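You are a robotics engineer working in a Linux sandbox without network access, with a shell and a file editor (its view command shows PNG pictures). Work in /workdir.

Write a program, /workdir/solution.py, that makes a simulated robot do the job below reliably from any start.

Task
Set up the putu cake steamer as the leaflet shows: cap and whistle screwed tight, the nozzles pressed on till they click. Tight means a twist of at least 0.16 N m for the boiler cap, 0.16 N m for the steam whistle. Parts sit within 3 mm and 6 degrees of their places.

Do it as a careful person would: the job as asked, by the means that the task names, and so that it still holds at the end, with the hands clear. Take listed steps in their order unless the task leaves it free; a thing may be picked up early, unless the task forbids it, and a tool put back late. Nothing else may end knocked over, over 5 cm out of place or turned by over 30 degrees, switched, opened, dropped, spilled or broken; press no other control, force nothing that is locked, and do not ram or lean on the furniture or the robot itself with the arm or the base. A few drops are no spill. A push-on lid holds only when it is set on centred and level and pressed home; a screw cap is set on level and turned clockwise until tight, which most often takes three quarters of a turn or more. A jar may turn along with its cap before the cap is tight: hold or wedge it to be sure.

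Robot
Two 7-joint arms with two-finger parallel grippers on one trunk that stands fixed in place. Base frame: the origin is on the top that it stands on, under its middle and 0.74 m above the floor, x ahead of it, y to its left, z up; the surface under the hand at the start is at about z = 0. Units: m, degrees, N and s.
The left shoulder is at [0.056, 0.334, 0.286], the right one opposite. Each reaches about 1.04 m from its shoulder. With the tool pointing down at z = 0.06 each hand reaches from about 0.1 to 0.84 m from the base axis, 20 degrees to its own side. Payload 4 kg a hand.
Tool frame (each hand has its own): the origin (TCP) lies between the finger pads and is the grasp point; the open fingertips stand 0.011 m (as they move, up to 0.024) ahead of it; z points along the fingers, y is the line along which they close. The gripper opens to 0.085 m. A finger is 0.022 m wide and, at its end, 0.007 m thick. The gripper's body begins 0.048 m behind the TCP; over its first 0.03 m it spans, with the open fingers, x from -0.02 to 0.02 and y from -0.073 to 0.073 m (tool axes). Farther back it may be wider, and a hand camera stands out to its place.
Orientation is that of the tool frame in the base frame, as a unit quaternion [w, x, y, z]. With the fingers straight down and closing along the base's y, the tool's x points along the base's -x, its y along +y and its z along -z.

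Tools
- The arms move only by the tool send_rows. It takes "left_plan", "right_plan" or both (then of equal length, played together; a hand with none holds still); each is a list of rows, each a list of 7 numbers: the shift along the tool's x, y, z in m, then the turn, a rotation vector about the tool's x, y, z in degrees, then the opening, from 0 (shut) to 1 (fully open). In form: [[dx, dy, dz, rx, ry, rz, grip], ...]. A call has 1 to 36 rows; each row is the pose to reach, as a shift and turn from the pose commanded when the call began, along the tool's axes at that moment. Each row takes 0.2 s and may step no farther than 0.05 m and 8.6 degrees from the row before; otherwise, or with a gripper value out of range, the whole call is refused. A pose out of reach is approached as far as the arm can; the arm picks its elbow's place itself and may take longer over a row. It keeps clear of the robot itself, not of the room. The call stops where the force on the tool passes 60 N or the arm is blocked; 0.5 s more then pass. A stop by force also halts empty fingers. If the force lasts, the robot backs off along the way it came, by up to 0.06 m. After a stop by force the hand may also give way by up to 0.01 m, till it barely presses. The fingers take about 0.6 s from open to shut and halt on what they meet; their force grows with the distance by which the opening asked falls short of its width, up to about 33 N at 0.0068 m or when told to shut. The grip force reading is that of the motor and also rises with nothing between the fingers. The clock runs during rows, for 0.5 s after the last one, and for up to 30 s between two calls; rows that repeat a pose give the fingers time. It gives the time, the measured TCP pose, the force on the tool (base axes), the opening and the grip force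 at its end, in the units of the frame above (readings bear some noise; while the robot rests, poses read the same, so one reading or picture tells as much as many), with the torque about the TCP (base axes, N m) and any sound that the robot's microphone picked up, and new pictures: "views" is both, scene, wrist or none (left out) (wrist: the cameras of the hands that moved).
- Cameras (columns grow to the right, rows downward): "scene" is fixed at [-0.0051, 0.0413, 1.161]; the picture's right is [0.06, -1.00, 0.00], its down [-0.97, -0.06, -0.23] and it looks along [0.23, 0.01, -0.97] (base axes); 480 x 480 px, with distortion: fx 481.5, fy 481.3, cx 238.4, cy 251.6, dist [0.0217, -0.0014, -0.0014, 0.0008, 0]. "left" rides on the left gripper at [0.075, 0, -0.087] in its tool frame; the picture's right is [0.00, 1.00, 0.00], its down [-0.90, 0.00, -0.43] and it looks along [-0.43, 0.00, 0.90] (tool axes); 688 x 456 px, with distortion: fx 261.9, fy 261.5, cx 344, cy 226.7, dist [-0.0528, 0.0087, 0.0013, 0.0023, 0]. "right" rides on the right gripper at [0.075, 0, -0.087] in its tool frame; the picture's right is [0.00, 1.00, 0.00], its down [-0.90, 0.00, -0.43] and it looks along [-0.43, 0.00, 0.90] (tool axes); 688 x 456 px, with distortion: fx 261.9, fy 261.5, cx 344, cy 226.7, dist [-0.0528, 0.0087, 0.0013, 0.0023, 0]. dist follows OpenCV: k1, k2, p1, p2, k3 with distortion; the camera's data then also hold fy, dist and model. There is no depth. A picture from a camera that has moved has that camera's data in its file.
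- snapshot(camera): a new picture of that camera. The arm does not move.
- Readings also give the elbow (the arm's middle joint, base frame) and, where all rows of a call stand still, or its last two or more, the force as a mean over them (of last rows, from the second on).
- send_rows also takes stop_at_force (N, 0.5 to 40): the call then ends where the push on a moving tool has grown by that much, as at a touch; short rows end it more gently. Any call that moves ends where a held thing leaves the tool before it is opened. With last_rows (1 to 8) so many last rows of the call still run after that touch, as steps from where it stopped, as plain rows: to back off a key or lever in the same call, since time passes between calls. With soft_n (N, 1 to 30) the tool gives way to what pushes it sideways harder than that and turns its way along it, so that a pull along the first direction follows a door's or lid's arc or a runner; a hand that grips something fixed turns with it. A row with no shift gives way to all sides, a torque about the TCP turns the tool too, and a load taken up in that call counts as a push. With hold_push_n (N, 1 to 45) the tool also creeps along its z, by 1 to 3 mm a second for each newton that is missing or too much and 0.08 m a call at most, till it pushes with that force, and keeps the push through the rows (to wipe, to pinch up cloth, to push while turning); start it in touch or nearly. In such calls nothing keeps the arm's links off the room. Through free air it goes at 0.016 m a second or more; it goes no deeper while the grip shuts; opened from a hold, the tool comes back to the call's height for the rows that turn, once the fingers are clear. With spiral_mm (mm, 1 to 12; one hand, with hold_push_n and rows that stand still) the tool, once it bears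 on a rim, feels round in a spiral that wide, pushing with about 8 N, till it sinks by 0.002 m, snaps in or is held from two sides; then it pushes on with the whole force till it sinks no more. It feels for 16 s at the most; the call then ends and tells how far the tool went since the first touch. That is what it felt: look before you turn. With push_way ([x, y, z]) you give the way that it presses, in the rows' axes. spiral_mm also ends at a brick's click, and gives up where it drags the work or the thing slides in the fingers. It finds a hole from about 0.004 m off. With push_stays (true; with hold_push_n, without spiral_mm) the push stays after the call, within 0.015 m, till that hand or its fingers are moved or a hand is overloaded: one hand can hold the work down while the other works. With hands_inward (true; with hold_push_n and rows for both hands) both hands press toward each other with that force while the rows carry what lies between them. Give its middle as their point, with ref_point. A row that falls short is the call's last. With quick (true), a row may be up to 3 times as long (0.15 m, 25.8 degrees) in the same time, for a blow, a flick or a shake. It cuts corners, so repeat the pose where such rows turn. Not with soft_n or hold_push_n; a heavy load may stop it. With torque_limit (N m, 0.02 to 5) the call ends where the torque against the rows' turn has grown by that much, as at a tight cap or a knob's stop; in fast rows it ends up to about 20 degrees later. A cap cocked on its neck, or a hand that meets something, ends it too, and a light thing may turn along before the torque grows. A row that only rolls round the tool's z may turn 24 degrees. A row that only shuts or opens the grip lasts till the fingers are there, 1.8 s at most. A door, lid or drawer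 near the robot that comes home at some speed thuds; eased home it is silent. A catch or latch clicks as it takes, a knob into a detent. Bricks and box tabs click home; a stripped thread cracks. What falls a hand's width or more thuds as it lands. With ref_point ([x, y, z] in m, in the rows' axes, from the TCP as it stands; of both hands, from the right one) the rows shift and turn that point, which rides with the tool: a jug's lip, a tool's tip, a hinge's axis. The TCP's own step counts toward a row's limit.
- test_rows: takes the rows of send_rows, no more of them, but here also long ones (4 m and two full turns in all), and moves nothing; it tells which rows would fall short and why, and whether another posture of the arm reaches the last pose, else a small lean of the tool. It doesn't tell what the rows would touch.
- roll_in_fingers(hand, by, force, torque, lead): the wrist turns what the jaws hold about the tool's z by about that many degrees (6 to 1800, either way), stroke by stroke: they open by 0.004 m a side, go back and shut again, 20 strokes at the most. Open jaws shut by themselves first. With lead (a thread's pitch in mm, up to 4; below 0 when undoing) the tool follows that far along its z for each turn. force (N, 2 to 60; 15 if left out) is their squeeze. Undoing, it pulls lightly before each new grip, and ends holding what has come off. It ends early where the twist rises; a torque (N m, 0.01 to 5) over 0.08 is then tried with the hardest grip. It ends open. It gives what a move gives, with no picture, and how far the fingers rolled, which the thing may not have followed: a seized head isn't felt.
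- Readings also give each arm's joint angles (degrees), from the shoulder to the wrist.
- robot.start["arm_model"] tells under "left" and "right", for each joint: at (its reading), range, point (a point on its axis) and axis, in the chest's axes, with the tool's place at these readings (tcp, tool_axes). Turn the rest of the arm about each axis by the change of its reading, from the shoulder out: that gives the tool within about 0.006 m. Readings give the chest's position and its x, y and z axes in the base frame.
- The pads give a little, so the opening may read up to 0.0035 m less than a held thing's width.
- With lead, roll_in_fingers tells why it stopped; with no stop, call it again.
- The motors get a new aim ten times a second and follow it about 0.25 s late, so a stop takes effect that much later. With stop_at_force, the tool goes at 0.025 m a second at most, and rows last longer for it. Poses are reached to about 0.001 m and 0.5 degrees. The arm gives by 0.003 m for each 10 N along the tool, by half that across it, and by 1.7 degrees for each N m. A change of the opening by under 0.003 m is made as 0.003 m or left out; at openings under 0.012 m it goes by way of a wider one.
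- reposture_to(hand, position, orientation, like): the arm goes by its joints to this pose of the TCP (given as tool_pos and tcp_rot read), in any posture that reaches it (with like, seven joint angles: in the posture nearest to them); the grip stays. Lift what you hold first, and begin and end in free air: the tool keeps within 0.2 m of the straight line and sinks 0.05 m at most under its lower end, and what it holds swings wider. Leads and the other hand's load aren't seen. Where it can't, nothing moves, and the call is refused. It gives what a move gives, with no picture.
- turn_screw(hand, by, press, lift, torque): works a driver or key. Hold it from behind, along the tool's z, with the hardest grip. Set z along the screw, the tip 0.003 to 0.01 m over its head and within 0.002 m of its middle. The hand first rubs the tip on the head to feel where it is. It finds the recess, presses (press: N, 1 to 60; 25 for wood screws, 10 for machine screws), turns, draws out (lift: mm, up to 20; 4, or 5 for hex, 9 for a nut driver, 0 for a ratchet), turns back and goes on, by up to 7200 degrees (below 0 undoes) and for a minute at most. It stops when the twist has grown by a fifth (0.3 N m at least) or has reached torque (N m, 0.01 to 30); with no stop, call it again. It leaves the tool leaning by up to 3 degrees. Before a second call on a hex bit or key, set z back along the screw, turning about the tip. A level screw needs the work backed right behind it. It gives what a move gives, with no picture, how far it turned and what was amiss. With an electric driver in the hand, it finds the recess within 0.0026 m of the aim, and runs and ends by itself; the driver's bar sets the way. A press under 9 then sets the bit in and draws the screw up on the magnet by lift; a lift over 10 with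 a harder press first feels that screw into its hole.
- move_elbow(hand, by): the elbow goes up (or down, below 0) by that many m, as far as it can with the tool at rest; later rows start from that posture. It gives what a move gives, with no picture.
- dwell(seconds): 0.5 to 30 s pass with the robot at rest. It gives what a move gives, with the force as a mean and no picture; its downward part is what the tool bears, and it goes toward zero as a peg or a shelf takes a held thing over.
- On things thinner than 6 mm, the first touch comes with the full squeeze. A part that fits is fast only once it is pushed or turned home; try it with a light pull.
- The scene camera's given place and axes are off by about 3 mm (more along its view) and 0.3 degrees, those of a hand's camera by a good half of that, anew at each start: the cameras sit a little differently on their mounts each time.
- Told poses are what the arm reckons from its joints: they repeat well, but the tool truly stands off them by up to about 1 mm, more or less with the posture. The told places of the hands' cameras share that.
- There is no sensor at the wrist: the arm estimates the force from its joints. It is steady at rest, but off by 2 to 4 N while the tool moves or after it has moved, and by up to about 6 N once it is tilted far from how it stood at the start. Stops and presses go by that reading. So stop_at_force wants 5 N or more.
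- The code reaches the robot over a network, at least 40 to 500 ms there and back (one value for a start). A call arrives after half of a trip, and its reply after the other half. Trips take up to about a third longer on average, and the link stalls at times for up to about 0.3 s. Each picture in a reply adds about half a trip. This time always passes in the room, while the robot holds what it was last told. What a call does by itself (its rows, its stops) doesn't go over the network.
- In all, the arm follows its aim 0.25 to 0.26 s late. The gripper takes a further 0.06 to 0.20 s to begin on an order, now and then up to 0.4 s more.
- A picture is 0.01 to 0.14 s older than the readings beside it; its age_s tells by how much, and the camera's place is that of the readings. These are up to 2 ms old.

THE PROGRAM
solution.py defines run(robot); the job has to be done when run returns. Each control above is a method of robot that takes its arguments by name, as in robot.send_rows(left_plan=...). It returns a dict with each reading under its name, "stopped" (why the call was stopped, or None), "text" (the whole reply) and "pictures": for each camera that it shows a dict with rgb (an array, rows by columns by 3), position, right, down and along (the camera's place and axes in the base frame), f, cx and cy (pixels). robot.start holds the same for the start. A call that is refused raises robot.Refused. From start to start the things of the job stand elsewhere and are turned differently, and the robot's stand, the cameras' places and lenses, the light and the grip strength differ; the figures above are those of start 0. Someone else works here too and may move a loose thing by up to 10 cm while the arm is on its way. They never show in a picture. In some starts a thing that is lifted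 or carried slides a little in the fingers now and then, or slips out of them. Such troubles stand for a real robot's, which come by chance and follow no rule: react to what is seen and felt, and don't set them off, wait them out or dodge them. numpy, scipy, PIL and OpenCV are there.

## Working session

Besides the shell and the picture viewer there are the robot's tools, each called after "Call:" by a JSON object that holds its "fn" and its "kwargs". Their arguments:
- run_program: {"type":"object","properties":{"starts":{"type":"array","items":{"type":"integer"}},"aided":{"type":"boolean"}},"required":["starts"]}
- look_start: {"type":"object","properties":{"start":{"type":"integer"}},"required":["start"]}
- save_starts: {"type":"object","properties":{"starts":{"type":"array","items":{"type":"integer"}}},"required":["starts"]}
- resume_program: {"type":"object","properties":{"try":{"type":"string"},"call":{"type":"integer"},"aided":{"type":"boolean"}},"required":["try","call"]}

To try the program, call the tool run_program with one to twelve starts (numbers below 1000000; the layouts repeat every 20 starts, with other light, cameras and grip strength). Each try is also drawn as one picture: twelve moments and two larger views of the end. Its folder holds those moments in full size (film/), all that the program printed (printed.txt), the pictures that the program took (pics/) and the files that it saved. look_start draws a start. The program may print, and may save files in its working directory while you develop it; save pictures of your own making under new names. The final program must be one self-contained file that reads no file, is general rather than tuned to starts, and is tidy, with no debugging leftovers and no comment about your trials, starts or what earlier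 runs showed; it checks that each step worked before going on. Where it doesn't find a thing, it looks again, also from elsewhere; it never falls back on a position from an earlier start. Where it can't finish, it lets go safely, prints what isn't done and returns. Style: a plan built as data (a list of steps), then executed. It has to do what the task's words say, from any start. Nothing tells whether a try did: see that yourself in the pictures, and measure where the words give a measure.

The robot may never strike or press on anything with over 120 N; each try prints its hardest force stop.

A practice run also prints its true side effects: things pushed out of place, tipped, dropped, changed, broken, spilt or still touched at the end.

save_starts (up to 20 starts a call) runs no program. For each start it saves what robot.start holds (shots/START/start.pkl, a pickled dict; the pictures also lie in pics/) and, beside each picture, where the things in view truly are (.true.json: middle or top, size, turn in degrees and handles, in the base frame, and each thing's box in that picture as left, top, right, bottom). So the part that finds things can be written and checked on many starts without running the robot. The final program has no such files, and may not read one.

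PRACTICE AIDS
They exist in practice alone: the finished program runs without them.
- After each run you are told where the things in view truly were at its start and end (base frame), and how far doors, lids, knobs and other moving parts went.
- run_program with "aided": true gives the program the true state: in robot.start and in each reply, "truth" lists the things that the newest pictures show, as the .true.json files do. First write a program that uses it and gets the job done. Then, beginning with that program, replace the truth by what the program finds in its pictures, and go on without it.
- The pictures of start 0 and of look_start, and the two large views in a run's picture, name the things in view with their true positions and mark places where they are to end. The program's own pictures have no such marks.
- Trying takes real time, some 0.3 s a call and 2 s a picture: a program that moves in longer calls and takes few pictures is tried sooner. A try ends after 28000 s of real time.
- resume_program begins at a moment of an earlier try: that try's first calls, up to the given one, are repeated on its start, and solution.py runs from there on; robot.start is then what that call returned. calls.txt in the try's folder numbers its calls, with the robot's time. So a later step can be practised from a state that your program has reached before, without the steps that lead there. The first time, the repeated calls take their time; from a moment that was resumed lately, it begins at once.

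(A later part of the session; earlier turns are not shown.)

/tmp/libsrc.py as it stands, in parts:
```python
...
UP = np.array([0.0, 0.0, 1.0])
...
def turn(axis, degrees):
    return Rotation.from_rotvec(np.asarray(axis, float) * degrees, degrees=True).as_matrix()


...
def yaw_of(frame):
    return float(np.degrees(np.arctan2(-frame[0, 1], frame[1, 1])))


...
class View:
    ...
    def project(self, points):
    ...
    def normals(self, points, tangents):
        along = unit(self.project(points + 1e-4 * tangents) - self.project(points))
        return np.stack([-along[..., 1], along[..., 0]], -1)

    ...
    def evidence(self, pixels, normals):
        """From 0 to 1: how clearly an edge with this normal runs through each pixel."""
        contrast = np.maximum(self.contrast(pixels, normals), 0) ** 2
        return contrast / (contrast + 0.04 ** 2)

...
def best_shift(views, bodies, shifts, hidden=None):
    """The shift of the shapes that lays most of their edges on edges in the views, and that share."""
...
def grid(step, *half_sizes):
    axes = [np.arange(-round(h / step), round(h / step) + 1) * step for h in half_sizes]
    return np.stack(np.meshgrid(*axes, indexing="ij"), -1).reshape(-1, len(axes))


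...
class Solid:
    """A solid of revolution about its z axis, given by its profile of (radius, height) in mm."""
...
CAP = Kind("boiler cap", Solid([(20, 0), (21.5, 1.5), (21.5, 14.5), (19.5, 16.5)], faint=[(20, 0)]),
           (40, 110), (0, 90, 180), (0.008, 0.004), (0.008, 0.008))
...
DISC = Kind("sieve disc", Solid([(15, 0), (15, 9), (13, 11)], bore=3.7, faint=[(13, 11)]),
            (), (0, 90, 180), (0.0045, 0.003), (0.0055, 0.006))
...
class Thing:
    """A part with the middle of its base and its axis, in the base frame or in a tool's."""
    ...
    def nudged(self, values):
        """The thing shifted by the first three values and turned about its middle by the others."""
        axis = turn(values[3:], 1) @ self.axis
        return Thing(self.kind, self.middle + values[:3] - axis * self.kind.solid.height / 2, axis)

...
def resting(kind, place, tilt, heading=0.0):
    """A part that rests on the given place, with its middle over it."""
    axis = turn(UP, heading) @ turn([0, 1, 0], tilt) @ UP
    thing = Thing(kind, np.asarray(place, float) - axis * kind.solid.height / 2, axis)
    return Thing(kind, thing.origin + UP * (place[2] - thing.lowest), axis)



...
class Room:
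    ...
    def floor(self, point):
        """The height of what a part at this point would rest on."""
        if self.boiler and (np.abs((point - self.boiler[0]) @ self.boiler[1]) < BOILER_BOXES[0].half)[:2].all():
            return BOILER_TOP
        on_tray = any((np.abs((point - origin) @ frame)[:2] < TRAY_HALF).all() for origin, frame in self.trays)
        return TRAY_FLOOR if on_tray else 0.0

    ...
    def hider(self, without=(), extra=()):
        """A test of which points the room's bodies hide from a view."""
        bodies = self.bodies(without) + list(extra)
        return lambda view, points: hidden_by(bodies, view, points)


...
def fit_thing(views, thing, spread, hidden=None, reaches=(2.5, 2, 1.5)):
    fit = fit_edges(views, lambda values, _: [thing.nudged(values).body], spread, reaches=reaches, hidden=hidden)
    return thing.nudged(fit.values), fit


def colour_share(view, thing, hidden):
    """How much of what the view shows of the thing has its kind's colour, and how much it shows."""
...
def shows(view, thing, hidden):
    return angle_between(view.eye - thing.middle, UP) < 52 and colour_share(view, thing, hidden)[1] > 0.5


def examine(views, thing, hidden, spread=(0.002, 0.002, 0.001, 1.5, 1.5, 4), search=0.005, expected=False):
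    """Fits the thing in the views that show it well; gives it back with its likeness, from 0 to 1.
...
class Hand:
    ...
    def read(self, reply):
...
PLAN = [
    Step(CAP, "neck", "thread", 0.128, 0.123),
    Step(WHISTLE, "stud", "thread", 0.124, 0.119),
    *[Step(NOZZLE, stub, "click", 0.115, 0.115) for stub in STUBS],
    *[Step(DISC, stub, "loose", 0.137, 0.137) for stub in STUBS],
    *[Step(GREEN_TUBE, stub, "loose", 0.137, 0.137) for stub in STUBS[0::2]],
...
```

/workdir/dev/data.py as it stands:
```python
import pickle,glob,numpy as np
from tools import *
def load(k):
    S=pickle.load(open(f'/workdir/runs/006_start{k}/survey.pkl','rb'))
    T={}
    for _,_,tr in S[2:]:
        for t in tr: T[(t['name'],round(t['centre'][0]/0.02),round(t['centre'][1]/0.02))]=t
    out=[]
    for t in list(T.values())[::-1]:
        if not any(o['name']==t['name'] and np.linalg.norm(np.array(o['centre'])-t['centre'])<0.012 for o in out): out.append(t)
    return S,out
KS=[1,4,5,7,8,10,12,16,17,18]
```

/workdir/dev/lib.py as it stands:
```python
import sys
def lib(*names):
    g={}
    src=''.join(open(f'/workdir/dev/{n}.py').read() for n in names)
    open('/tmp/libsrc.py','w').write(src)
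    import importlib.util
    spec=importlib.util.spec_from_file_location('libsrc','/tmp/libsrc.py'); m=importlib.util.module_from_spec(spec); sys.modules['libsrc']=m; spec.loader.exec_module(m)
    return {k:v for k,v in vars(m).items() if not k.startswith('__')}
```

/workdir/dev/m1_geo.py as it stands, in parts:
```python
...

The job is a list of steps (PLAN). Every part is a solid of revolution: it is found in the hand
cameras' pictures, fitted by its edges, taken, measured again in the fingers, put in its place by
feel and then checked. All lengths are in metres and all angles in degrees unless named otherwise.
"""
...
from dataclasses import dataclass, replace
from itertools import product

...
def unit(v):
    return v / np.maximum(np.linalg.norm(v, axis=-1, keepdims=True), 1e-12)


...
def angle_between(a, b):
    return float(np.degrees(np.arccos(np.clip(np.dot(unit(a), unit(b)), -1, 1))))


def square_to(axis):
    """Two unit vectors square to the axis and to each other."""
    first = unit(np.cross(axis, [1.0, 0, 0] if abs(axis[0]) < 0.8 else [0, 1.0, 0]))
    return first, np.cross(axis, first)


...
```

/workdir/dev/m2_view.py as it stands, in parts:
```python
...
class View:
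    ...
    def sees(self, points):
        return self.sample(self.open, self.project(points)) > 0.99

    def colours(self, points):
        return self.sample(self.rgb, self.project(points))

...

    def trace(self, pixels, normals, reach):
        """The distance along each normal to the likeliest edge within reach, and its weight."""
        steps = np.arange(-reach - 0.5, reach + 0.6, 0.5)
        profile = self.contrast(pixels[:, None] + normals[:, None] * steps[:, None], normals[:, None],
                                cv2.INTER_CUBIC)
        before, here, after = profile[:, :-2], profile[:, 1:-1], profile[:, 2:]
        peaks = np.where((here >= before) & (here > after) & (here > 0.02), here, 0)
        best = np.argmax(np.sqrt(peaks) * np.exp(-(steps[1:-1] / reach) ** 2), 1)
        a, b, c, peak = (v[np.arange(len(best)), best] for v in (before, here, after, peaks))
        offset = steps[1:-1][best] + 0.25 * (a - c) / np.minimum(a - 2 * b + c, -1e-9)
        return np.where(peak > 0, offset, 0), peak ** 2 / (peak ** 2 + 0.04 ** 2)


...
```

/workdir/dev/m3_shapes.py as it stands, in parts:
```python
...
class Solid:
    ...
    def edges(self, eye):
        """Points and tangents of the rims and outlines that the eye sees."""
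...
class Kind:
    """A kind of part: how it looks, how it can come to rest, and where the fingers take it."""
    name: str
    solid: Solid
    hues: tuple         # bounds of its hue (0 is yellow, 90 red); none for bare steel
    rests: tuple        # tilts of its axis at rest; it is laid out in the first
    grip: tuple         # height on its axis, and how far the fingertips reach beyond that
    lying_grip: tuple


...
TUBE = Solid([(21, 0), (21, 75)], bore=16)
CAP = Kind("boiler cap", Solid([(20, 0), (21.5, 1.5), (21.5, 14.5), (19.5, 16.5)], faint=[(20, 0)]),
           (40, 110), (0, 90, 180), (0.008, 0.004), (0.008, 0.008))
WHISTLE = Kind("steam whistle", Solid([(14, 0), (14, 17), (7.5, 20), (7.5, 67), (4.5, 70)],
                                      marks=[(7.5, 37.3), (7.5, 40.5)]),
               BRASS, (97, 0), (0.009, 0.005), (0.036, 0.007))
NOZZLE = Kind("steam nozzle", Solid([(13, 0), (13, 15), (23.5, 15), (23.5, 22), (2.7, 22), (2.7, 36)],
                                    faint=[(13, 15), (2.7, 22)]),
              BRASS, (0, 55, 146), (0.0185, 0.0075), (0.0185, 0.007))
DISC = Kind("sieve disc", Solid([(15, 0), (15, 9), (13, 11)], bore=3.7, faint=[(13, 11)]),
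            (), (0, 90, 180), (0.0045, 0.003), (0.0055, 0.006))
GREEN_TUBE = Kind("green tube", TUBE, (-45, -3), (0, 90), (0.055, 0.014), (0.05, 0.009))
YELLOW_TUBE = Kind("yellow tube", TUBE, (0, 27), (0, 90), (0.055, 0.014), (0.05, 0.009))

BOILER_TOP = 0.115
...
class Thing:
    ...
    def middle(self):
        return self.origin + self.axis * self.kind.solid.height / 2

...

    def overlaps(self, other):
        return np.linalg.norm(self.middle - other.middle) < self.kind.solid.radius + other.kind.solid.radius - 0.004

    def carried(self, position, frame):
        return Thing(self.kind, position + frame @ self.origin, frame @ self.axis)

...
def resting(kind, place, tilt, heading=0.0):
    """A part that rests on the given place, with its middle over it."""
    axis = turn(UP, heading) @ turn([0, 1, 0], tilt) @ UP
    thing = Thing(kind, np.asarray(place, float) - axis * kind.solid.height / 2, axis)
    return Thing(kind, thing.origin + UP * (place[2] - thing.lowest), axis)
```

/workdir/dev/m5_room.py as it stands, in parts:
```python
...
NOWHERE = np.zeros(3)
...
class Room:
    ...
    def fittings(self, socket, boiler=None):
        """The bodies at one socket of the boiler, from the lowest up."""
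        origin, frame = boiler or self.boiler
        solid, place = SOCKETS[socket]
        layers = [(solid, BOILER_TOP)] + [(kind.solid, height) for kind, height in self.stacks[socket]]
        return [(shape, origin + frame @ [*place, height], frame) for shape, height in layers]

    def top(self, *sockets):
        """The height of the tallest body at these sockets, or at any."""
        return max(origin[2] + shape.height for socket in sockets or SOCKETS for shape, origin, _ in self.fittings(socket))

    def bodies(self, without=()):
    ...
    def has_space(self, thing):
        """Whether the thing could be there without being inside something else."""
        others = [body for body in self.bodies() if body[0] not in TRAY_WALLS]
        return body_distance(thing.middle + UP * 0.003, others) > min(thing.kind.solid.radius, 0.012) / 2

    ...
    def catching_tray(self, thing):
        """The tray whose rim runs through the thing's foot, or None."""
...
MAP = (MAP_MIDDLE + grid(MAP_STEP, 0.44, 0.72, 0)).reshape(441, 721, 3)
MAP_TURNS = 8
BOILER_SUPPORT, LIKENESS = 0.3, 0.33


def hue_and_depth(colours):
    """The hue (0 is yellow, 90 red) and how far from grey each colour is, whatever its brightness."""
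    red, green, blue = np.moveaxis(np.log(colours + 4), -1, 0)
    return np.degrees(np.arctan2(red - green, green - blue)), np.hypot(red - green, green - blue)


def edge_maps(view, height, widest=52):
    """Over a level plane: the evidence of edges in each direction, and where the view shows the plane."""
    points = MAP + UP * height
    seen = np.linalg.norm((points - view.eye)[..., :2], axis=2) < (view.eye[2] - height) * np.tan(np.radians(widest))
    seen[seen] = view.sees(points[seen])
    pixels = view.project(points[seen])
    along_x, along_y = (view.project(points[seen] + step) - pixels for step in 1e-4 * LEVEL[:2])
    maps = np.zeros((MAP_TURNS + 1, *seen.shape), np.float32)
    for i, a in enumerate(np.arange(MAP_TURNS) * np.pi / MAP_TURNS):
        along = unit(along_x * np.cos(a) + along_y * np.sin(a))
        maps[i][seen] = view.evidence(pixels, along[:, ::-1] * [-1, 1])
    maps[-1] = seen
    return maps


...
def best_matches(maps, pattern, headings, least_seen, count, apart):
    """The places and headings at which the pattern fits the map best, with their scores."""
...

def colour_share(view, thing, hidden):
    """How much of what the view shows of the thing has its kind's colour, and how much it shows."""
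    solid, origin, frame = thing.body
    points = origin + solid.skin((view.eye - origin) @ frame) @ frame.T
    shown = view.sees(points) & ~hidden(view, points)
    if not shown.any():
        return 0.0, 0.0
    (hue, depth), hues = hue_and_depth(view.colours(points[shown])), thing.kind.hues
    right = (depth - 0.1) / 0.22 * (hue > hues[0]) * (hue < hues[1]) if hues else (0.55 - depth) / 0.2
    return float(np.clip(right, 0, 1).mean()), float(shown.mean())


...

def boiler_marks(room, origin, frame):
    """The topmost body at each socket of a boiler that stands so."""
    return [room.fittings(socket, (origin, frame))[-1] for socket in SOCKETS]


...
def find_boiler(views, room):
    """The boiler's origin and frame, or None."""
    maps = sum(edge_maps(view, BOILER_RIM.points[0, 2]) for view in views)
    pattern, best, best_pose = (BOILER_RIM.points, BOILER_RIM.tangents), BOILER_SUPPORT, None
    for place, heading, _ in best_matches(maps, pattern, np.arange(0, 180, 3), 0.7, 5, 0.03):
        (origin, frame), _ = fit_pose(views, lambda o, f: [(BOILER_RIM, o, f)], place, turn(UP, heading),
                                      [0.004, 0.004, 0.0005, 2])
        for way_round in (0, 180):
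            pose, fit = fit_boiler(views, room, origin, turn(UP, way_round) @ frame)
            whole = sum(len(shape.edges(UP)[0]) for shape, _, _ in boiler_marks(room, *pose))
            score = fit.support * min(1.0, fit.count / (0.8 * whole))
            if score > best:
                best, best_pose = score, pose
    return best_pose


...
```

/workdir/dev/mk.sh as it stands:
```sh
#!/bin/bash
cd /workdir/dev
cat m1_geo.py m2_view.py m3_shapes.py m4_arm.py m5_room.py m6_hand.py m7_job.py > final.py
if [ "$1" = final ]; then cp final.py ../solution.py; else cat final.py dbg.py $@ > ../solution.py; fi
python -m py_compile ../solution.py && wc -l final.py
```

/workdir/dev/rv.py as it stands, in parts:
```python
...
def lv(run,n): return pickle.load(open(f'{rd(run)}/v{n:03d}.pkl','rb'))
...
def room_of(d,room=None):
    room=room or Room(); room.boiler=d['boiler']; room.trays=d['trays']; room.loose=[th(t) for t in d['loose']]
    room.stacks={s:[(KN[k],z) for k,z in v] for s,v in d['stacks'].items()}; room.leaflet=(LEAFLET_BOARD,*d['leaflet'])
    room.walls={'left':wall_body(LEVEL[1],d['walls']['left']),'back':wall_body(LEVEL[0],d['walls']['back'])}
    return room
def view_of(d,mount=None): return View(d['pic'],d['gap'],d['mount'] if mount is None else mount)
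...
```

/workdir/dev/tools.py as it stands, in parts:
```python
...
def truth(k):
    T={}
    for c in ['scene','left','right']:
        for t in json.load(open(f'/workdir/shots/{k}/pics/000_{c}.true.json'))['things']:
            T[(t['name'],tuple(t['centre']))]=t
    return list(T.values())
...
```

View /tmp/a.png

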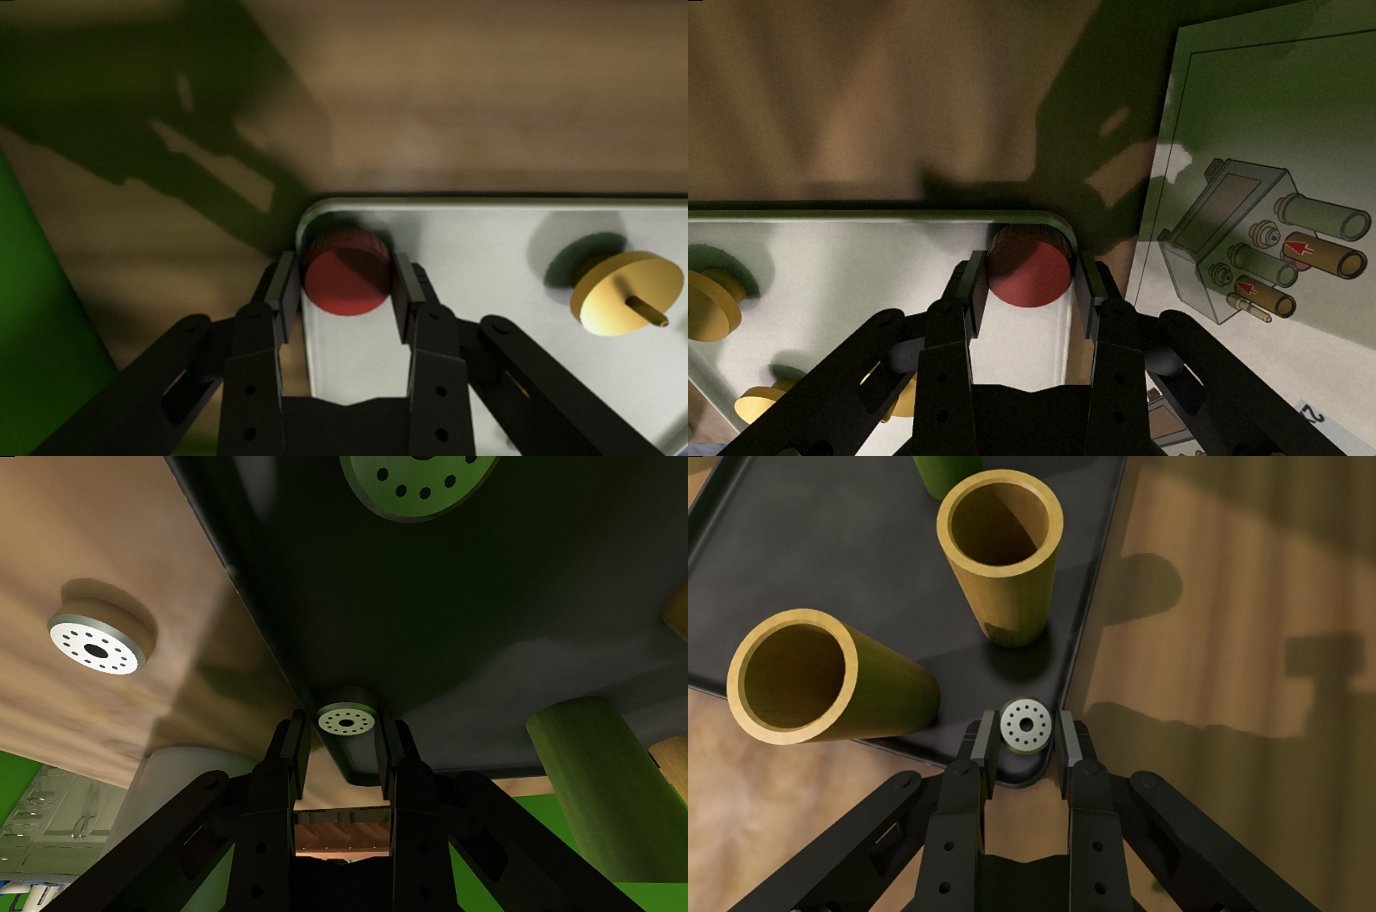

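```bash
cd /workdir/dev; cat fake.py tools.py t_pin.py | cut -c1-220; cat > x_.py <<'E'
from rv import *
for k in range(20):
    T={}
    for f in glob.glob(f'/workdir/shots/{k}/pics/*.true.json'):
        import json
        J=json.load(open(f)); J=J if isinstance(J,list) else J.get('things',J)
        for t in J: T[(t['name'],tuple(np.round(t['centre'],2)))]=t
    trays=[t for t in T.values() if 'tray' in t['name']]; s=''
    for t in T.values():
        r={'disc':15,'cap':21.5,'nozzle':13,'tube':21}.get(t['name'].split()[-1])
        if not r: continue
        for tr in trays:
            yaw=(tr['yaw']+45)%90-45
            p=np.abs((np.array(t['centre'])-tr['centre'])@turn(UP,yaw))[:2]*1000
            g=np.array([132,147])-p-r
            if (g<22).all() and (g>-r).all(): s+=f" {t['name'].split()[-1]}{g.round().astype(int).tolist()}"
    print(k,len(T),s)
E
python x_.py
```

```text
from lib import lib
globals().update(lib('final'))
from data import *
import time
np.set_printoptions(precision=3,suppress=True,linewidth=200)
KINDS={'green':GREEN_TUBE,'yellow':YELLOW_TUBE,'cap':CAP,'nozzle':NOZZLE,'disc':DISC,'whistle':WHISTLE}
class R:
    def __init__(s,k): s.start=start(k)
def world(k):
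    job=Job(R(k)); room=job.room; T=truth(k)+truth(k+20); U=[]
    for t in T:
        if not any(u['name']==t['name'] and np.linalg.norm(np.subtract(u['centre'],t['centre']))<0.015 for u in U): U.append(t)
    for t in U:
        c=np.array(t['centre'])
        if t['name']=='steamer boiler': room.boiler=(c*[1,1,0],turn(UP,t['yaw']))
        elif 'leaf' in t['name']: room.leaflet=(LEAFLET_BOARD,c*[1,1,0]-[0.095,0,0],turn(UP,t['yaw']+90)@LEAFLET_SLOPE)
        elif 'tray' in t['name']: room.trays.append((c*[1,1,0],turn(UP,t['yaw']+90)))
        else:
            kind=[v for n,v in KINDS.items() if n in t['name']][0]
            room.loose.append(resting(kind,[*c[:2],t['foot_top_z'][0] if kind is not WHISTLE else c[2]-0.0117],kind.rests[0],t['yaw']))
    ymax=max(t.middle[1] for t in room.loose)
    room.walls['left']=wall_body(LEVEL[1],WALL.get(k,max(0.49,ymax+0.07)))
    for h in job.hands: h.posture=REST_POSTURE.copy(); h.position,h.frame=(a[0] for a in h.arm.forward(h.posture[None])[:2])
    return job
WALL={1:.643,4:.593,5:.693,7:.643,8:.543,10:.693,12:.691,16:.495,17:.545,18:.593}
lean=lambda f: round(float(np.degrees(np.arctan2(f[2,0],-f[2,2]))))
def simulate(k):
    job=world(k); room=job.room; out=[]; t0=time.time()
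    for step in PLAN:
        for n in range(3):
            things=[t for t in room.loose if t.kind is step.kind]
            if not things: out.append(f'{step.kind.name[-4:]}:absent'); break
            things.sort(key=lambda t:np.linalg.norm(t.middle-job.expected(step,0).origin))
            w=way_to_take(job.hands,things,step,[])
            if w is None: out.append(f'{step.kind.name[-4:]}:NONE{[np.round(t.middle[:2],2).tolist() for t in things]}'); room.loose.remove(things[0]); break
            h=w.hand; h.other.posture=REST_POSTURE.copy(); h.gap=grip_width(w.thing)+GRIP_PLAY
            r1=h.route(w.posture); h.posture=w.posture; h.frame=w.frame; room.loose.remove(w.thing); h.held=held_pose(w.thing,w.position,w.frame); h.gap=grip_width(w.thing)
            p=way_to_put(h,step); r2=h.route(p.posture); h.posture=p.posture; h.frame=p.frame; held=h.held; h.held=None
            out.append(f"{step.kind.name[-4:]}:{h.name[0]}{w.cost:.0f}/{lean(w.frame)}"+(f">{lean(p.frame)}" if lean(p.frame)!=lean(w.frame) else '')+('S' if p.to_shelf else '')+('' if r1 else '!R1')+('' if r2 else '!R2'
            h.posture=h.arm.follow(p.posture[None],p.position[None]+UP*LIFT,p.frame[None],8)[0][0]
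            if not p.to_shelf: break
            room.loose.append(held.carried(p.position,p.frame))
        room.stacks[step.socket].append((step.kind,step.seat))
        if step.fastening=='thread':
            w=way_to_turn(job.hands,job.expected(step,step.seat),step.socket)
            out.append('turn:NONE' if w is None else f'turn:{w.hand.name[0]}{w.cost:.0f}')
            if w: w.hand.posture=w.posture; w.hand.frame=w.frame
    print(k,f'{time.time()-t0:.0f}s',' '.join(out),flush=True)
if __name__=='__main__':
    import sys
    for k in sys.argv[1:]: simulate(int(k))
import json,pickle,numpy as np,cv2
def truth(k):
    T={}
    for c in ['scene','left','right']:
        for t in json.load(open(f'/workdir/shots/{k}/pics/000_{c}.true.json'))['things']:
            T[(t['name'],tuple(t['centre']))]=t
    return list(T.values())
def start(k): return pickle.load(open(f'/workdir/shots/{k}/start.pkl','rb'))
def proj(p,P):
    d=np.asarray(P)-p['position']; x=d@p['right']; y=d@p['down']; z=d@p['along']
    z=np.where(z<1e-3,1e-3,z)
    x=x/z;y=y/z; r2=x*x+y*y; k1,k2,p1,p2,k3=p['dist']
    g=1+k1*r2+k2*r2*r2+k3*r2**3
    u=x*g+2*p1*x*y+p2*(r2+2*x*x); v=y*g+p1*(r2+2*y*y)+2*p2*x*y
    return np.stack([p['f']*u+p['cx'],p['fy']*v+p['cy']],-1)
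def warp(p,P):
    uv=proj(p,P).astype(np.float32); return cv2.remap(p['rgb'],uv[...,0],uv[...,1],cv2.INTER_CUBIC)
def mosaic(ims,cols,path):
    h=max(i.shape[0] for i in ims); w=max(i.shape[1] for i in ims); rows=(len(ims)+cols-1)//cols
    W=np.zeros((rows*h,cols*w,3),np.uint8)
    for i,m in enumerate(ims): W[(i//cols)*h:(i//cols)*h+m.shape[0],(i%cols)*w:(i%cols)*w+m.shape[1]]=m
    cv2.imwrite(path,W[...,::-1])
from rv import *
lean=lambda f: round(float(np.degrees(np.arctan2(f[2,0],-f[2,2]))))
for run,k in (('018_start5',5),('019_start1',1)):
  for clear in (0,1):
    d=lv(run,6); job=job_of(d,k); room=job.room
    thing=[t for t in room.loose if room.catching_tray(t)][0]; tray=room.catching_tray(thing)
    step=[s for s in PLAN if s.kind is thing.kind][-1]
    if clear: room.loose=[t for t in room.loose if t is thing or t.kind not in [s.kind for s in PLAN[:PLAN.index(step)+1]]]
    t0=time.time(); w=way_to_pin(job.hands,thing,step,tray)
    if not w: print(run,clear,'none'); continue
    print(run,clear,'pin',w.hand.name,round(w.cost,1),w.position,round(yaw_of(w.frame)),lean(w.frame),np.degrees(w.posture).round(),round(time.time()-t0,1), bool(w.hand.route(w.posture)))
    h=w.hand; h.gap=0; set_q(h,np.degrees(h.arm.follow(w.posture[None],w.position[None],w.frame[None],8)[0][0])); h.post=h.bulk()+[0,0,0,0.008]
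    w=way_to_take([h.other],[thing],step,[]); w.hand.gap=grip_width(thing)+GRIP_PLAY
    print('   take',w.hand.name,round(w.cost,1),round(yaw_of(w.frame)),lean(w.frame),np.degrees(w.posture).round(),bool(w.hand.route(w.posture)))
0 16 
1 16 
2 16 
3 16  cap[11, 0]
4 16 
5 16 
6 16 
7 16 
8 16 
9 16 
10 16 
11 16 
12 16 
13 16 
14 16  disc[1, 14]
15 16 
16 16 
17 16 
18 16 
19 16 
```

```bash
cd /workdir/dev; cat > x_.py <<'E'
from rv import *
for k in range(20):
    T={}
    for t in truth(k)+truth(k+20): T[(t['name'],tuple(np.round(np.array(t['centre'])[:2]/0.02)))]=t
    trays=[t for t in T.values() if 'tray' in t['name']]; s=''
    for t in T.values():
        r={'disc':15,'cap':21.5,'nozzle':13,'tube':21,'whistle':14}.get(t['name'].split()[-1])
        if not r: continue
        for tr in trays:
            yaw=(tr['yaw']+45)%90-45
            p=np.abs((np.array(t['centre'])-tr['centre'])@turn(UP,yaw))[:2]*1000
            g=np.array([132,147])-p-r
            if (g<35).all() and (g>-r).all(): s+=f" {t['name'].split()[-1]}{g.round().astype(int).tolist()}"
    print(k,len(T),len(trays),s)
for r,n in (('023_start9',6),('023_start11',6),('022_start3',6),('023_start14',51)):
    d=lv(r,n); print(r,[(o.round(3)[:2],round(yaw_of(f),1)) for o,f in d['trays']],[(t['name'],t['centre'],t['yaw']) for t in d['truth'] if 'tray' in t['name'] or 'cap' in t['name']])
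E
python x_.py
```

```text
0 17 1 
1 17 1 
2 17 1 
3 17 1  cap[11, 0]
4 16 0 
5 16 0 
6 16 0 
7 16 0 
8 17 1 
9 16 0 
10 16 0 
11 16 0 
12 16 0 
13 17 1 
14 17 2  disc[1, 14]
15 17 2  tube[14, 24]
16 17 1  whistle[12, 25]
17 16 0 
18 17 1 
19 16 1 
023_start9 [(array([ 0.316, -0.219]), -0.1), (array([0.316, 0.391]), -0.2)] [('boiler cap', [0.351, 0.504, 0.012], -140.0), ('black tray', [0.315, -0.22, 0.007], -90.0)]
023_start11 [(array([0.317, 0.388]), 0.3), (array([ 0.327, -0.229]), 2.8)] [('boiler cap', [0.424, 0.512, 0.012], -81.0)]
022_start3 [(array([ 0.316, -0.321]), -0.0), (array([0.317, 0.306]), 1.9)] [('boiler cap', [0.409, 0.431, 0.012], -137.0), ('white tray', [0.314, 0.302, 0.007], -88.0)]
023_start14 [(array([ 0.314, -0.324]), 0.2), (array([0.316, 0.295]), -0.1)] [('boiler cap', [0.399, 0.309, 0.012], -32.0), ('black tray', [0.315, -0.32, 0.007], -90.0)]
```

```bash
cd /workdir/dev; cut -c1-200 t_find.py | head -20; ls ../runs | awk -F_ '{print $1}' | uniq -c | tr '\n' ' '; cat ex8.py | head -20
```

```text
"""Finder test: likeness of true and false candidates in stored surveys."""
from rv import *
from data import load,KS
import sys,libsrc
def survey_views(key):
    if key.isdigit() and len(key)<3:
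        S,T=load(int(key)); V=[View(p,0.085,np.zeros(6)) for h,p,_ in S]; H=[s[0] for s in S]
    else:
        D=[lv(key,n) for n in range(1,6)]; V=[view_of(d) for d in D]; H=[d['hand'] for d in D]; T=[]
        for d in D:
            for t in d['truth']:
                if not any(o['name']==t['name'] and np.linalg.norm(np.subtract(o['centre'],t['centre']))<0.012 for o in T): T.append(t)
    for h in HANDS: find_mount([v for v,s in zip(V,H) if s==h])
    return V,T
for key in sys.argv[1:]:
    V,T=survey_views(key); room=Room(); t0=time.process_time()
    room.leaflet=find_leaflet(V) or room.leaflet
    for name, normal, stretch in (("left", LEVEL[1], (0.05, 0.42)), ("back", LEVEL[0], (-0.4, 0.0))): room.walls[name]=find_wall(V,normal,stretch) or room.walls[name]
    room.boiler=find_boiler(V,room); room.trays=find_trays(V,room); tb=[t for t in T if t['name']=='steamer boiler'][0]
    out=[f"{key} wall {room.walls['left'][0].middle[0]-.5:.3f} {room.walls['back'][0].middle[0]-.5:.3f} leaf {room.leaflet[1][0]:.3f} boil {np.linalg.norm(room.boiler[0][:2]-tb['centre'][:2])*1000:.1f
      1 002       1 003       1 004      10 006       1 007       1 008       1 009       1 010       1 011       1 012       1 013       1 014       1 015       3 016       2 017       2 018       1 019       1 020       2 021       6 022       6 023 
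def _exp(robot):
    job = Job(robot); room = job.room; job.survey()
    caught = [t for t in room.loose if room.catching_tray(t)]
    _print('caught', [_th(t) for t in caught])
    for t in caught[:1]:
        step = [s for s in PLAN if s.kind is t.kind][0]
        job.seek = lambda kind: [t]
        job.take(step)
        job.holder.other.rest()
        L([(t['name'], t['centre'], t['tilt']) for t in robot.snapshot(camera=job.holder.name)['truth'] if 'tray' in t['name']])
def run(robot):
    try: _exp(_Spy(robot))
    except Exception: L(_tb.format_exc()); _print('CRASH', _tb.format_exc()[-300:])
```

```bash
cd /workdir/dev; export OMP_NUM_THREADS=1; cat > t_disc.py <<'E'
from rv import *
import libsrc as M
idx=pickle.load(open('/tmp/idx.pkl','rb'))
rng=np.random.default_rng(1)
def pick(name,lo,hi,k,cond=lambda i:True):
    c=[i for i in idx if name in i['name'] and lo<=i['tilt']<=hi and not i['held'] and i['off']<48 and cond(i)]
    return [c[j] for j in rng.permutation(len(c))[:k]]
P=[(15,0),(15,9),(13,11)]
models={'now':Solid(P,bore=3.7,faint=[(13,11)]),'both':Solid(P,bore=3.7),'top':Solid(P,bore=3.7,faint=[(15,9)]),
 'mid':Solid([(15,0),(15,9),(13.8,10.5),(13,11)],bore=3.7,faint=[(15,9),(13,11)]),'mid2':Solid([(15,0),(15,9),(14.3,10.2),(13,11)],bore=3.7,faint=[(15,9),(13,11)])}
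R={m:[] for m in models}
for i in pick('disc',0,3,220,lambda i:i['c'][2]<0.125 and i['run'][:3]=='022')+pick('disc',0,3,120,lambda i:i['c'][2]<0.125 and i['run'][:3]=='023'):
    d=lv(i['run'],i['n']); v=view_of(d); room=room_of(d); room.loose=[t for t in room.loose if np.linalg.norm((t.middle-i['c'])[:2])>0.02]; hid=room.hider()
    t=Thing(DISC,i['c']-UP*0.0055,UP)
    if not shows(v,t,hid) or colour_share(v,t,hid)[1]<0.9: continue
    for m,s in models.items():
        DISC.solid=s
        sh,_=best_shift([v],lambda _:[t.body],grid(0.001,0.004,0.004,0),hid)
        r,f=fit_thing([v],t.nudged(np.r_[sh,0,0,0]),(0.002,0.002,0.001,1.5,1.5,4),hid)
        r2,_=fit_thing([v],Thing(DISC,np.r_[r.origin[:2],room.floor(i['c'])],UP),(0.002,0.002,0.00003,0.05,0.05,3),hid)
        R[m].append((f.support,np.linalg.norm((r2.middle-i['c'])[:2])*1000,i['dist']))
for m,r in R.items():
    r=np.array(r)
    print(m,len(r),*[f"| {n} sup {np.percentile(r[k,0],[2,10,50]).round(2)} err {np.percentile(r[k,1],[50,95]).round(1)}" for n,k in (('near',r[:,2]<0.28),('far',r[:,2]>=0.28))])
E
time python t_disc.py
cat > x_.py <<'E'
from rv import *
idx=pickle.load(open('/tmp/idx.pkl','rb'))
rng=np.random.default_rng(0)
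for lo,hi in ((0,3),(170,180)):
  c=[i for i in idx if 'cap' in i['name'] and lo<=i['tilt']<=hi and not i['held'] and i['off']<45]
  rows=[]
  for i in [c[j] for j in rng.permutation(len(c))[:60]]:
    d=lv(i['run'],i['n']); v=view_of(d); hid=lambda v,p:np.zeros(len(p),bool)
    t=resting(CAP,i['c']-UP*0.00825,lo and 180)
    t,l=examine([v],t,hid)
    if l<0.3: continue
    a=np.linspace(0,2*np.pi,48,endpoint=False); top=t.middle+UP*0.00825; row=[]
    for r in (0.013,0.015,0.016,0.017,0.018):
        p=top+np.c_[r*np.cos(a),r*np.sin(a),0*a]; row.append(v.evidence(v.project(p),v.normals(p,np.c_[-np.sin(a),np.cos(a),0*a])).mean())
    rows.append(row+[i['dist'],l])
  rows=np.array(rows); print(lo,len(rows)); print(np.percentile(rows,[0,50,95,100],0)); 
  if lo==0: print(' near',np.percentile(rows[rows[:,5]<0.3],[50,100],0))
E
python x_.py
```

```text
now 238 | near sup [0.32 0.39 0.53] err [1.3 2.6] | far sup [0.34 0.48 0.62] err [1.3 3. ]
both 238 | near sup [0.3  0.4  0.49] err [1.1 2. ] | far sup [0.3 0.5 0.6] err [1.3 2.5]
top 238 | near sup [0.36 0.41 0.52] err [1.2 2.1] | far sup [0.26 0.46 0.58] err [1.2 2.5]
mid 238 | near sup [0.47 0.5  0.62] err [1.1 1.8] | far sup [0.32 0.56 0.66] err [1.2 2.4]
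mid2 238 | near sup [0.33 0.43 0.51] err [1.2 1.9] | far sup [0.35 0.54 0.66] err [1.2 2.6]
0 53
[[0.002 0.002 0.002 0.003 0.073 0.187 0.391]
 [0.014 0.024 0.046 0.256 0.669 0.301 0.672]
 [0.118 0.401 0.635 0.782 0.881 0.493 0.794]
 [0.23  0.563 0.73  0.86  0.904 0.514 0.847]]
 near [[0.012 0.013 0.014 0.06  0.477 0.239 0.69 ]
 [0.23  0.11  0.079 0.323 0.8   0.281 0.847]]
170 9
[[0.363 0.532 0.683 0.895 0.88  0.247 0.76 ]
 [0.453 0.602 0.815 0.933 0.938 0.296 0.819]
 [0.53  0.798 0.928 0.963 0.951 0.339 0.869]
 [0.545 0.822 0.933 0.966 0.958 0.34  0.881]]
real	0m41.486s
user	0m41.231s
sys	0m0.168s
```

```bash
cd /workdir/dev; mkdir -p bak; cp m?_*.py dbg.py bak/; python - <<'E'
import re
def sub(f,a,b,n=1):
    s=open(f).read(); assert s.count(a)>=1,(f,a); assert n!=1 or s.count(a)==1,(f,a,s.count(a)); open(f,'w').write(s.replace(a,b))
# ---- m1
sub('m1_geo.py','''The job is a list of steps (PLAN). Every part is a solid of revolution: it is found in the hand
cameras' pictures, fitted by its edges, taken, measured again in the fingers, put in its place by
feel and then checked. All lengths are in metres and all angles in degrees unless named otherwise.''',
'''The job is a list of steps (PLAN). Every part is a solid of revolution: it is found in the hand
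cameras' pictures, fitted by its edges, taken, watched in the fingers, put in its place by feel and
then checked. All lengths are in metres and all angles in degrees unless named otherwise.''')
sub('m1_geo.py','from itertools import product','from itertools import islice, product')
# ---- m2
sub('m2_view.py','''    def trace(self''','''    def grain(self):
        """The direction of the edge at each pixel, as a vector at twice its angle; short where it is faint."""
        xx, xy, yy = np.moveaxis(self.tensor, -1, 0)
        return np.dstack([xx - yy, 2 * xy]) * (self.open / (xx + yy + 0.05 ** 2))[..., None]

    def trace(self''')
# ---- m3
sub('m3_shapes.py','''    rests: tuple        # tilts of its axis at rest; it is laid out in the first
''','''    rests: tuple        # tilts of its axis in which it comes to rest; it is laid out in the first
    perches: tuple      # tilts in which it can be put down for a new grip
''')
sub('m3_shapes.py','(40, 110), (0, 90, 180), (0.008','(40, 110), (0, 180), (0, 90), (0.008')
sub('m3_shapes.py','BRASS, (97, 0), (0.009','BRASS, (97, 0), (97, 0), (0.009')
sub('m3_shapes.py','BRASS, (0, 55, 146), (0.0185','BRASS, (0, 50, 145), (0, 50), (0.0185')
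sub('m3_shapes.py','''Solid([(15, 0), (15, 9), (13, 11)], bore=3.7, faint=[(13, 11)]),
            (), (0, 90, 180), (0.0045''','''Solid([(15, 0), (15, 9), (13.8, 10.5), (13, 11)], bore=3.7, faint=[(15, 9), (13, 11)]),
            (), (0, 180), (0, 90), (0.0045''')
sub('m3_shapes.py','(-45, -3), (0, 90), (0.055','(-45, -3), (0, 90), (0, 90), (0.055')
sub('m3_shapes.py','(0, 27), (0, 90), (0.055','(0, 27), (0, 90), (0, 90), (0.055')
sub('m3_shapes.py','''    def overlaps(self, other):
        return np.linalg.norm(self.middle - other.middle) < self.kind.solid.radius + other.kind.solid.radius - 0.004
''','''    def turned_over(self):
        return Thing(self.kind, self.origin + self.axis * self.kind.solid.height, -self.axis)

    def overlaps(self, other):
        return np.linalg.norm(self.middle - other.middle) < self.kind.solid.radius + other.kind.solid.radius - 0.004

    def outline(self, eye):
        """The points of its edges that the eye sees."""
        solid, origin, frame = self.body
        return origin + solid.edges((eye - origin) @ frame)[0] @ frame.T

    def skin(self, eye):
        solid, origin, frame = self.body
        return origin + solid.skin((eye - origin) @ frame) @ frame.T
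''')
sub('m3_shapes.py','''    return Thing(kind, thing.origin + UP * (place[2] - thing.lowest), axis)


''','''    return Thing(kind, thing.origin + UP * (place[2] - thing.lowest), axis)

''')
# ---- m5
s=open('m5_room.py').read()
a=s.index('def colour_share('); b=s.index('def boiler_marks(')
s=s[:a]+'''def face_ring(view, thing, radius, count):
    """The points and tangents of a circle on that end of the thing which is turned to the view."""
    (first, second), a = square_to(thing.axis), np.arange(count)[:, None] * 2 * np.pi / count
    centre = thing.origin + thing.axis * thing.kind.solid.height * (thing.axis @ (view.eye - thing.middle) > 0)
    return centre + radius * (first * np.cos(a) + second * np.sin(a)), second * np.cos(a) - first * np.sin(a)


def shades(view, points):
    return np.log(view.colours(points).mean(-1) + 4)


def sieve_holes(view, disc):
    """How clearly the disc's face shows the twelve holes that only its top has; they are sure from 1 on."""
    shifts = grid(0.001, 0.001, 0.001) @ np.array(square_to(disc.axis))
    round_face = shades(view, face_ring(view, disc, 0.0092, 72)[0] + shifts[:, None])
    return np.abs(np.fft.rfft(round_face)[:, 12]).max() / 36 / 0.05


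def appearance(view, thing, hidden):
    """From 0 to 1: how much the thing's place looks like its kind, and how much of it the view shows.

    That goes by colour. Bare steel mirrors any colour, so a disc is known by its holes instead.
    """
    points = thing.skin(view.eye)
    shown = view.sees(points) & ~hidden(view, points)
    if not shown.any():
        return 0.0, 0.0
    if hues := thing.kind.hues:
        hue, depth = hue_and_depth(view.colours(points[shown]))
        right = (depth - 0.1) / 0.22 * (hue > hues[0]) * (hue < hues[1])
    else:
        face, bore = (shades(view, face_ring(view, thing, radius, 12)[0]) for radius in (0.0064, 0.0012))
        right = max((np.percentile(face, 25) - bore.min() - 0.15) / 0.35, sieve_holes(view, thing) - 1)
    return float(np.clip(right, 0, 1).mean()), float(shown.mean())


def right_way_round(view, thing, hidden):
    """The cap or disc, turned over if a near view shows the other one of its faces; any other part as it is."""
    towards = view.eye - thing.middle
    if thing.kind not in (CAP, DISC) or np.linalg.norm(towards) > 0.3 or abs(unit(towards) @ thing.axis) < 0.65:
        return thing
    points, tangents = face_ring(view, thing, 0.016 if thing.kind is CAP else 0.011, 48)
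    if not (view.sees(points) & ~hidden(view, points)).all():
        return thing
    if thing.kind is CAP:
        shows_top = view.evidence(view.project(points), view.normals(points, tangents)).mean() < 0.4
    else:
        shows_top = sieve_holes(view, thing) > 0.6
    return thing if shows_top == (towards @ thing.axis > 0) else thing.turned_over()


def has_slid(before, after, held):
    """Whether a held part's edges lie elsewhere in one view of the hand's camera than in an earlier one."""
    thing, reach = held.carried(before.tcp, before.tool), 14
    mask = np.zeros(before.open.shape, np.uint8)
    for pixel in before.project(np.vstack([thing.outline(before.eye), thing.skin(before.eye)])):
        cv2.circle(mask, np.round(pixel).astype(int).tolist(), 4, 1, -1)
    x, y, width, height = cv2.boundingRect(mask)
    pattern = (before.grain() * mask[..., None])[y:y + height, x:x + width]
    around = np.pad(after.grain(), ((reach, reach), (reach, reach), (0, 0)))
    scores = cv2.matchTemplate(around[y:y + height + 2 * reach, x:x + width + 2 * reach], pattern, cv2.TM_CCORR)
    unmoved = scores[reach - 3:reach + 4, reach - 3:reach + 4].max()
    return unmoved < max(0.25 * (pattern ** 2).sum(), scores.max())


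def glimpses(view, room, kind, tilt, floor, near):
    """Places where the view seems to show a part of this kind at rest with this tilt: (score, thing)."""
    solid, origin, frame = resting(kind, UP * floor, tilt).body
    points, tangents = solid.edges((UP * 100 - origin) @ frame)
    points, tangents = origin + points @ frame.T, tangents @ frame.T
    flat = np.abs(tangents[:, 2]) < 0.7
    if tilt % 180 == 0:
        flat &= points[:, 2] > np.median(points[:, 2]) - 0.004
    maps = edge_maps(view, np.median(points[flat, 2]), near)
    headings = np.arange(0, 360, 12) if tilt % 180 else [0]
    hidden = room.hider()
    for place, heading, score in best_matches(maps, (points[flat], tangents[flat]), headings, 0.8, 40, 0.012):
        under = room.floor(place)
        thing = resting(kind, place + UP * (floor if floor > under + 0.01 else under), tilt, heading)
        if score > 0.3 and -0.01 < floor - under < 0.05 and room.has_space(thing):
            alike, shown = appearance(view, thing, hidden)
            if alike > 0.35 and shown > 0.5:
                yield score * alike, thing


def guess_parts(views, room, kind, tilts, floors=FLOORS[:1], near=None):
    """The likeliest glimpses of parts of one kind that the room doesn't hold yet, for each tilt and floor."""
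    guesses = []
    for tilt, floor in product(tilts, floors):
        seen, kept = [glimpse for view in views for glimpse in glimpses(view, room, kind, tilt, floor, near)], []
        for _, thing in sorted(seen, key=lambda glimpse: -glimpse[0]):
            if all(np.linalg.norm(thing.origin - other.origin) > 0.008 for other in kept):
                kept.append(thing)
        guesses += kept[:12 if len(tilts) * len(floors) < 7 else 3]
    return guesses


def shows(view, thing, hidden):
    return angle_between(view.eye - thing.middle, UP) < 52 and appearance(view, thing, hidden)[1] > 0.5


def examine(views, thing, hidden, spread=(0.002, 0.002, 0.001, 1.5, 1.5, 4), search=0.005, expected=False):
    """Fits the thing in the views that show it well; gives it back with its likeness, from 0 to 1.

    Where the thing is expected to be there, its colour counts for less, as shade changes it.
    """
    views = [view for view in views if shows(view, thing, hidden)]
    if not views:
        return thing, 0.0
    guesses = []
    for heading in (0,) if thing.stands else (-6, 0, 6):
        turned = thing.nudged(np.r_[NOWHERE, UP * heading])
        shift, score = best_shift(views, lambda _: [turned.body], grid(0.001, search, search, 0), hidden)
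        guesses.append((score, turned.nudged(np.r_[shift, NOWHERE])))
    thing, fit = fit_thing(views, max(guesses, key=lambda guess: guess[0])[1], spread, hidden)
    alike = np.mean([appearance(view, thing, hidden)[0] for view in views])
    return thing, fit.support * (0.75 + 0.25 * alike if expected else alike)


def real_parts(views, room, guesses, least=LIKENESS):
    """Those of the guesses that the views bear out, the likeliest first."""
    hidden, parts = room.hider(), []
    for thing, likeness in sorted((examine(views, guess, hidden) for guess in guesses), key=lambda found: -found[1]):
        if likeness > least and not any(thing.overlaps(other) for other in parts):
            parts.append(thing)
    return parts


def settled(view, room, thing, hidden):
    """The thing, fitted again as at rest on its floor, unless the view shows that it leans on something."""
    tilt = min(thing.kind.rests + thing.kind.perches, key=lambda rest: abs(rest - thing.tilt))
    floor, heading = room.floor(thing.middle), np.degrees(np.arctan2(thing.axis[1], thing.axis[0]))
    if abs(thing.lowest - floor) > 0.006 or abs(thing.tilt - tilt) > 10 or room.catching_tray(thing):
        return thing
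    flat = resting(thing.kind, [*thing.middle[:2], floor], tilt, heading)
    flat, flat_fit = fit_thing([view], flat, (0.002, 0.002, 0.00003, 0.05, 0.05, 3), hidden)
    _, free_fit = fit_thing([view], thing, (0.001, 0.001, 0.001, 1, 1, 1), hidden)
    return flat if flat_fit.support > 0.8 * free_fit.support else thing


'''+s[b:]
open('m5_room.py','w').write(s)
sub('m5_room.py','''BOILER_SUPPORT, LIKENESS = 0.3, 0.33
''','''BOILER_SUPPORT, LIKENESS, FAINT_LIKENESS = 0.3, 0.33, 0.24
FLOORS = (0.002, BOILER_TOP)        # the table or a tray, and the boiler's top
ANY_FLOOR, ANY_TILT = FLOORS + (0.018, BOILER_TOP + 0.022), tuple(np.arange(0, 181, 22.5))
''')
sub('m5_room.py','''def edge_maps(view, height, widest=52):
    """Over a level plane: the evidence of edges in each direction, and where the view shows the plane."""
    points = MAP + UP * height
    seen = np.linalg.norm((points - view.eye)[..., :2], axis=2) < (view.eye[2] - height) * np.tan(np.radians(widest))
''','''def edge_maps(view, height, near=None):
    """Over a level plane: the evidence of edges in each direction, and where the view shows the plane."""
    points = MAP + UP * height
    seen = np.linalg.norm((points - view.eye)[..., :2], axis=2) < (view.eye[2] - height) * np.tan(np.radians(52))
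    if near is not None:
        seen &= np.linalg.norm((points - near)[..., :2], axis=2) < 0.065
''')
sub('m5_room.py','''        return max(origin[2] + shape.height for socket in sockets or SOCKETS for shape, origin, _ in self.fittings(socket))''',
'''        return max(origin[2] + shape.height
                   for socket in sockets or SOCKETS for shape, origin, _ in self.fittings(socket))''')
sub('m5_room.py','''            score = fit.support * min(1.0, fit.count / (0.8 * whole))''','''            score = fit.support * min(1.0, fit.count / (0.8 * whole))''')
E
./mk.sh; cat > t_face.py <<'E'
from rv import *
idx=pickle.load(open('/tmp/idx.pkl','rb'))
from collections import Counter
C=Counter(); H={0:[],180:[]}; A={0:[],180:[]}
for i in idx:
    kind=DISC if 'disc' in i['name'] else CAP if 'cap' in i['name'] else None
    if not kind or i['held'] or i['off']>50 or 5<i['tilt']<175 or (i['dist']>0.3 and (kind is CAP or hash((i['run'],i['n']))%4)): continue
    d=lv(i['run'],i['n']); v=view_of(d); room=room_of(d); room.loose=[t for t in room.loose if np.linalg.norm((t.middle-i['c'])[:2])>0.02]
    on=[s for s in SOCKETS if np.linalg.norm((room.fittings(s)[0][1]-i['c'])[:2])<0.01]
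    if on and any(k.solid is TUBE for k,_ in room.stacks[on[0]]): continue
    hid=room.hider(on); t=resting(kind,i['c']-UP*kind.solid.height/2,0)
    t,l=examine([v],t,hid,expected=True)
    if l<LIKENESS: C[kind.name,'unseen' if l==0 else 'low']+=1; continue
    flip=180*(i['tilt']>90)
    if kind is DISC: A[flip].append(appearance(v,t,hid)[0])
    if i['dist']>0.3: continue
    r=right_way_round(v,t,hid); r2=right_way_round(v,t.turned_over(),hid)
    C[kind.name,flip,'undecided' if r.tilt<90<r2.tilt else 180*(r.tilt>90)]+=1
    if kind is DISC and not r.tilt<90<r2.tilt: H[flip].append(sieve_holes(v,t))
print(sorted(C.items(),key=str))
for k in H: print(k,np.sort(H[k])[:4],np.sort(H[k])[-4:],'appearance',np.percentile(A[k],[1,5,10,50]))
E
export OMP_NUM_THREADS=1; time python t_face.py
```

```text
1869 final.py
[(('boiler cap', 0, 'undecided'), 7), (('boiler cap', 0, 0), 70), (('boiler cap', 180, 180), 5), (('sieve disc', 'low'), 5), (('sieve disc', 'unseen'), 7), (('sieve disc', 0, 'undecided'), 11), (('sieve disc', 0, 0), 135), (('sieve disc', 180, 180), 4)]
0 [1.843 1.992 2.551 2.651] [12.089 13.269 15.615 18.815] appearance [1. 1. 1. 1.]
180 [0.041 0.061 0.077 0.191] [0.041 0.061 0.077 0.191] appearance [1. 1. 1. 1.]
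real	0m21.687s
user	0m21.335s
sys	0m0.240s
```

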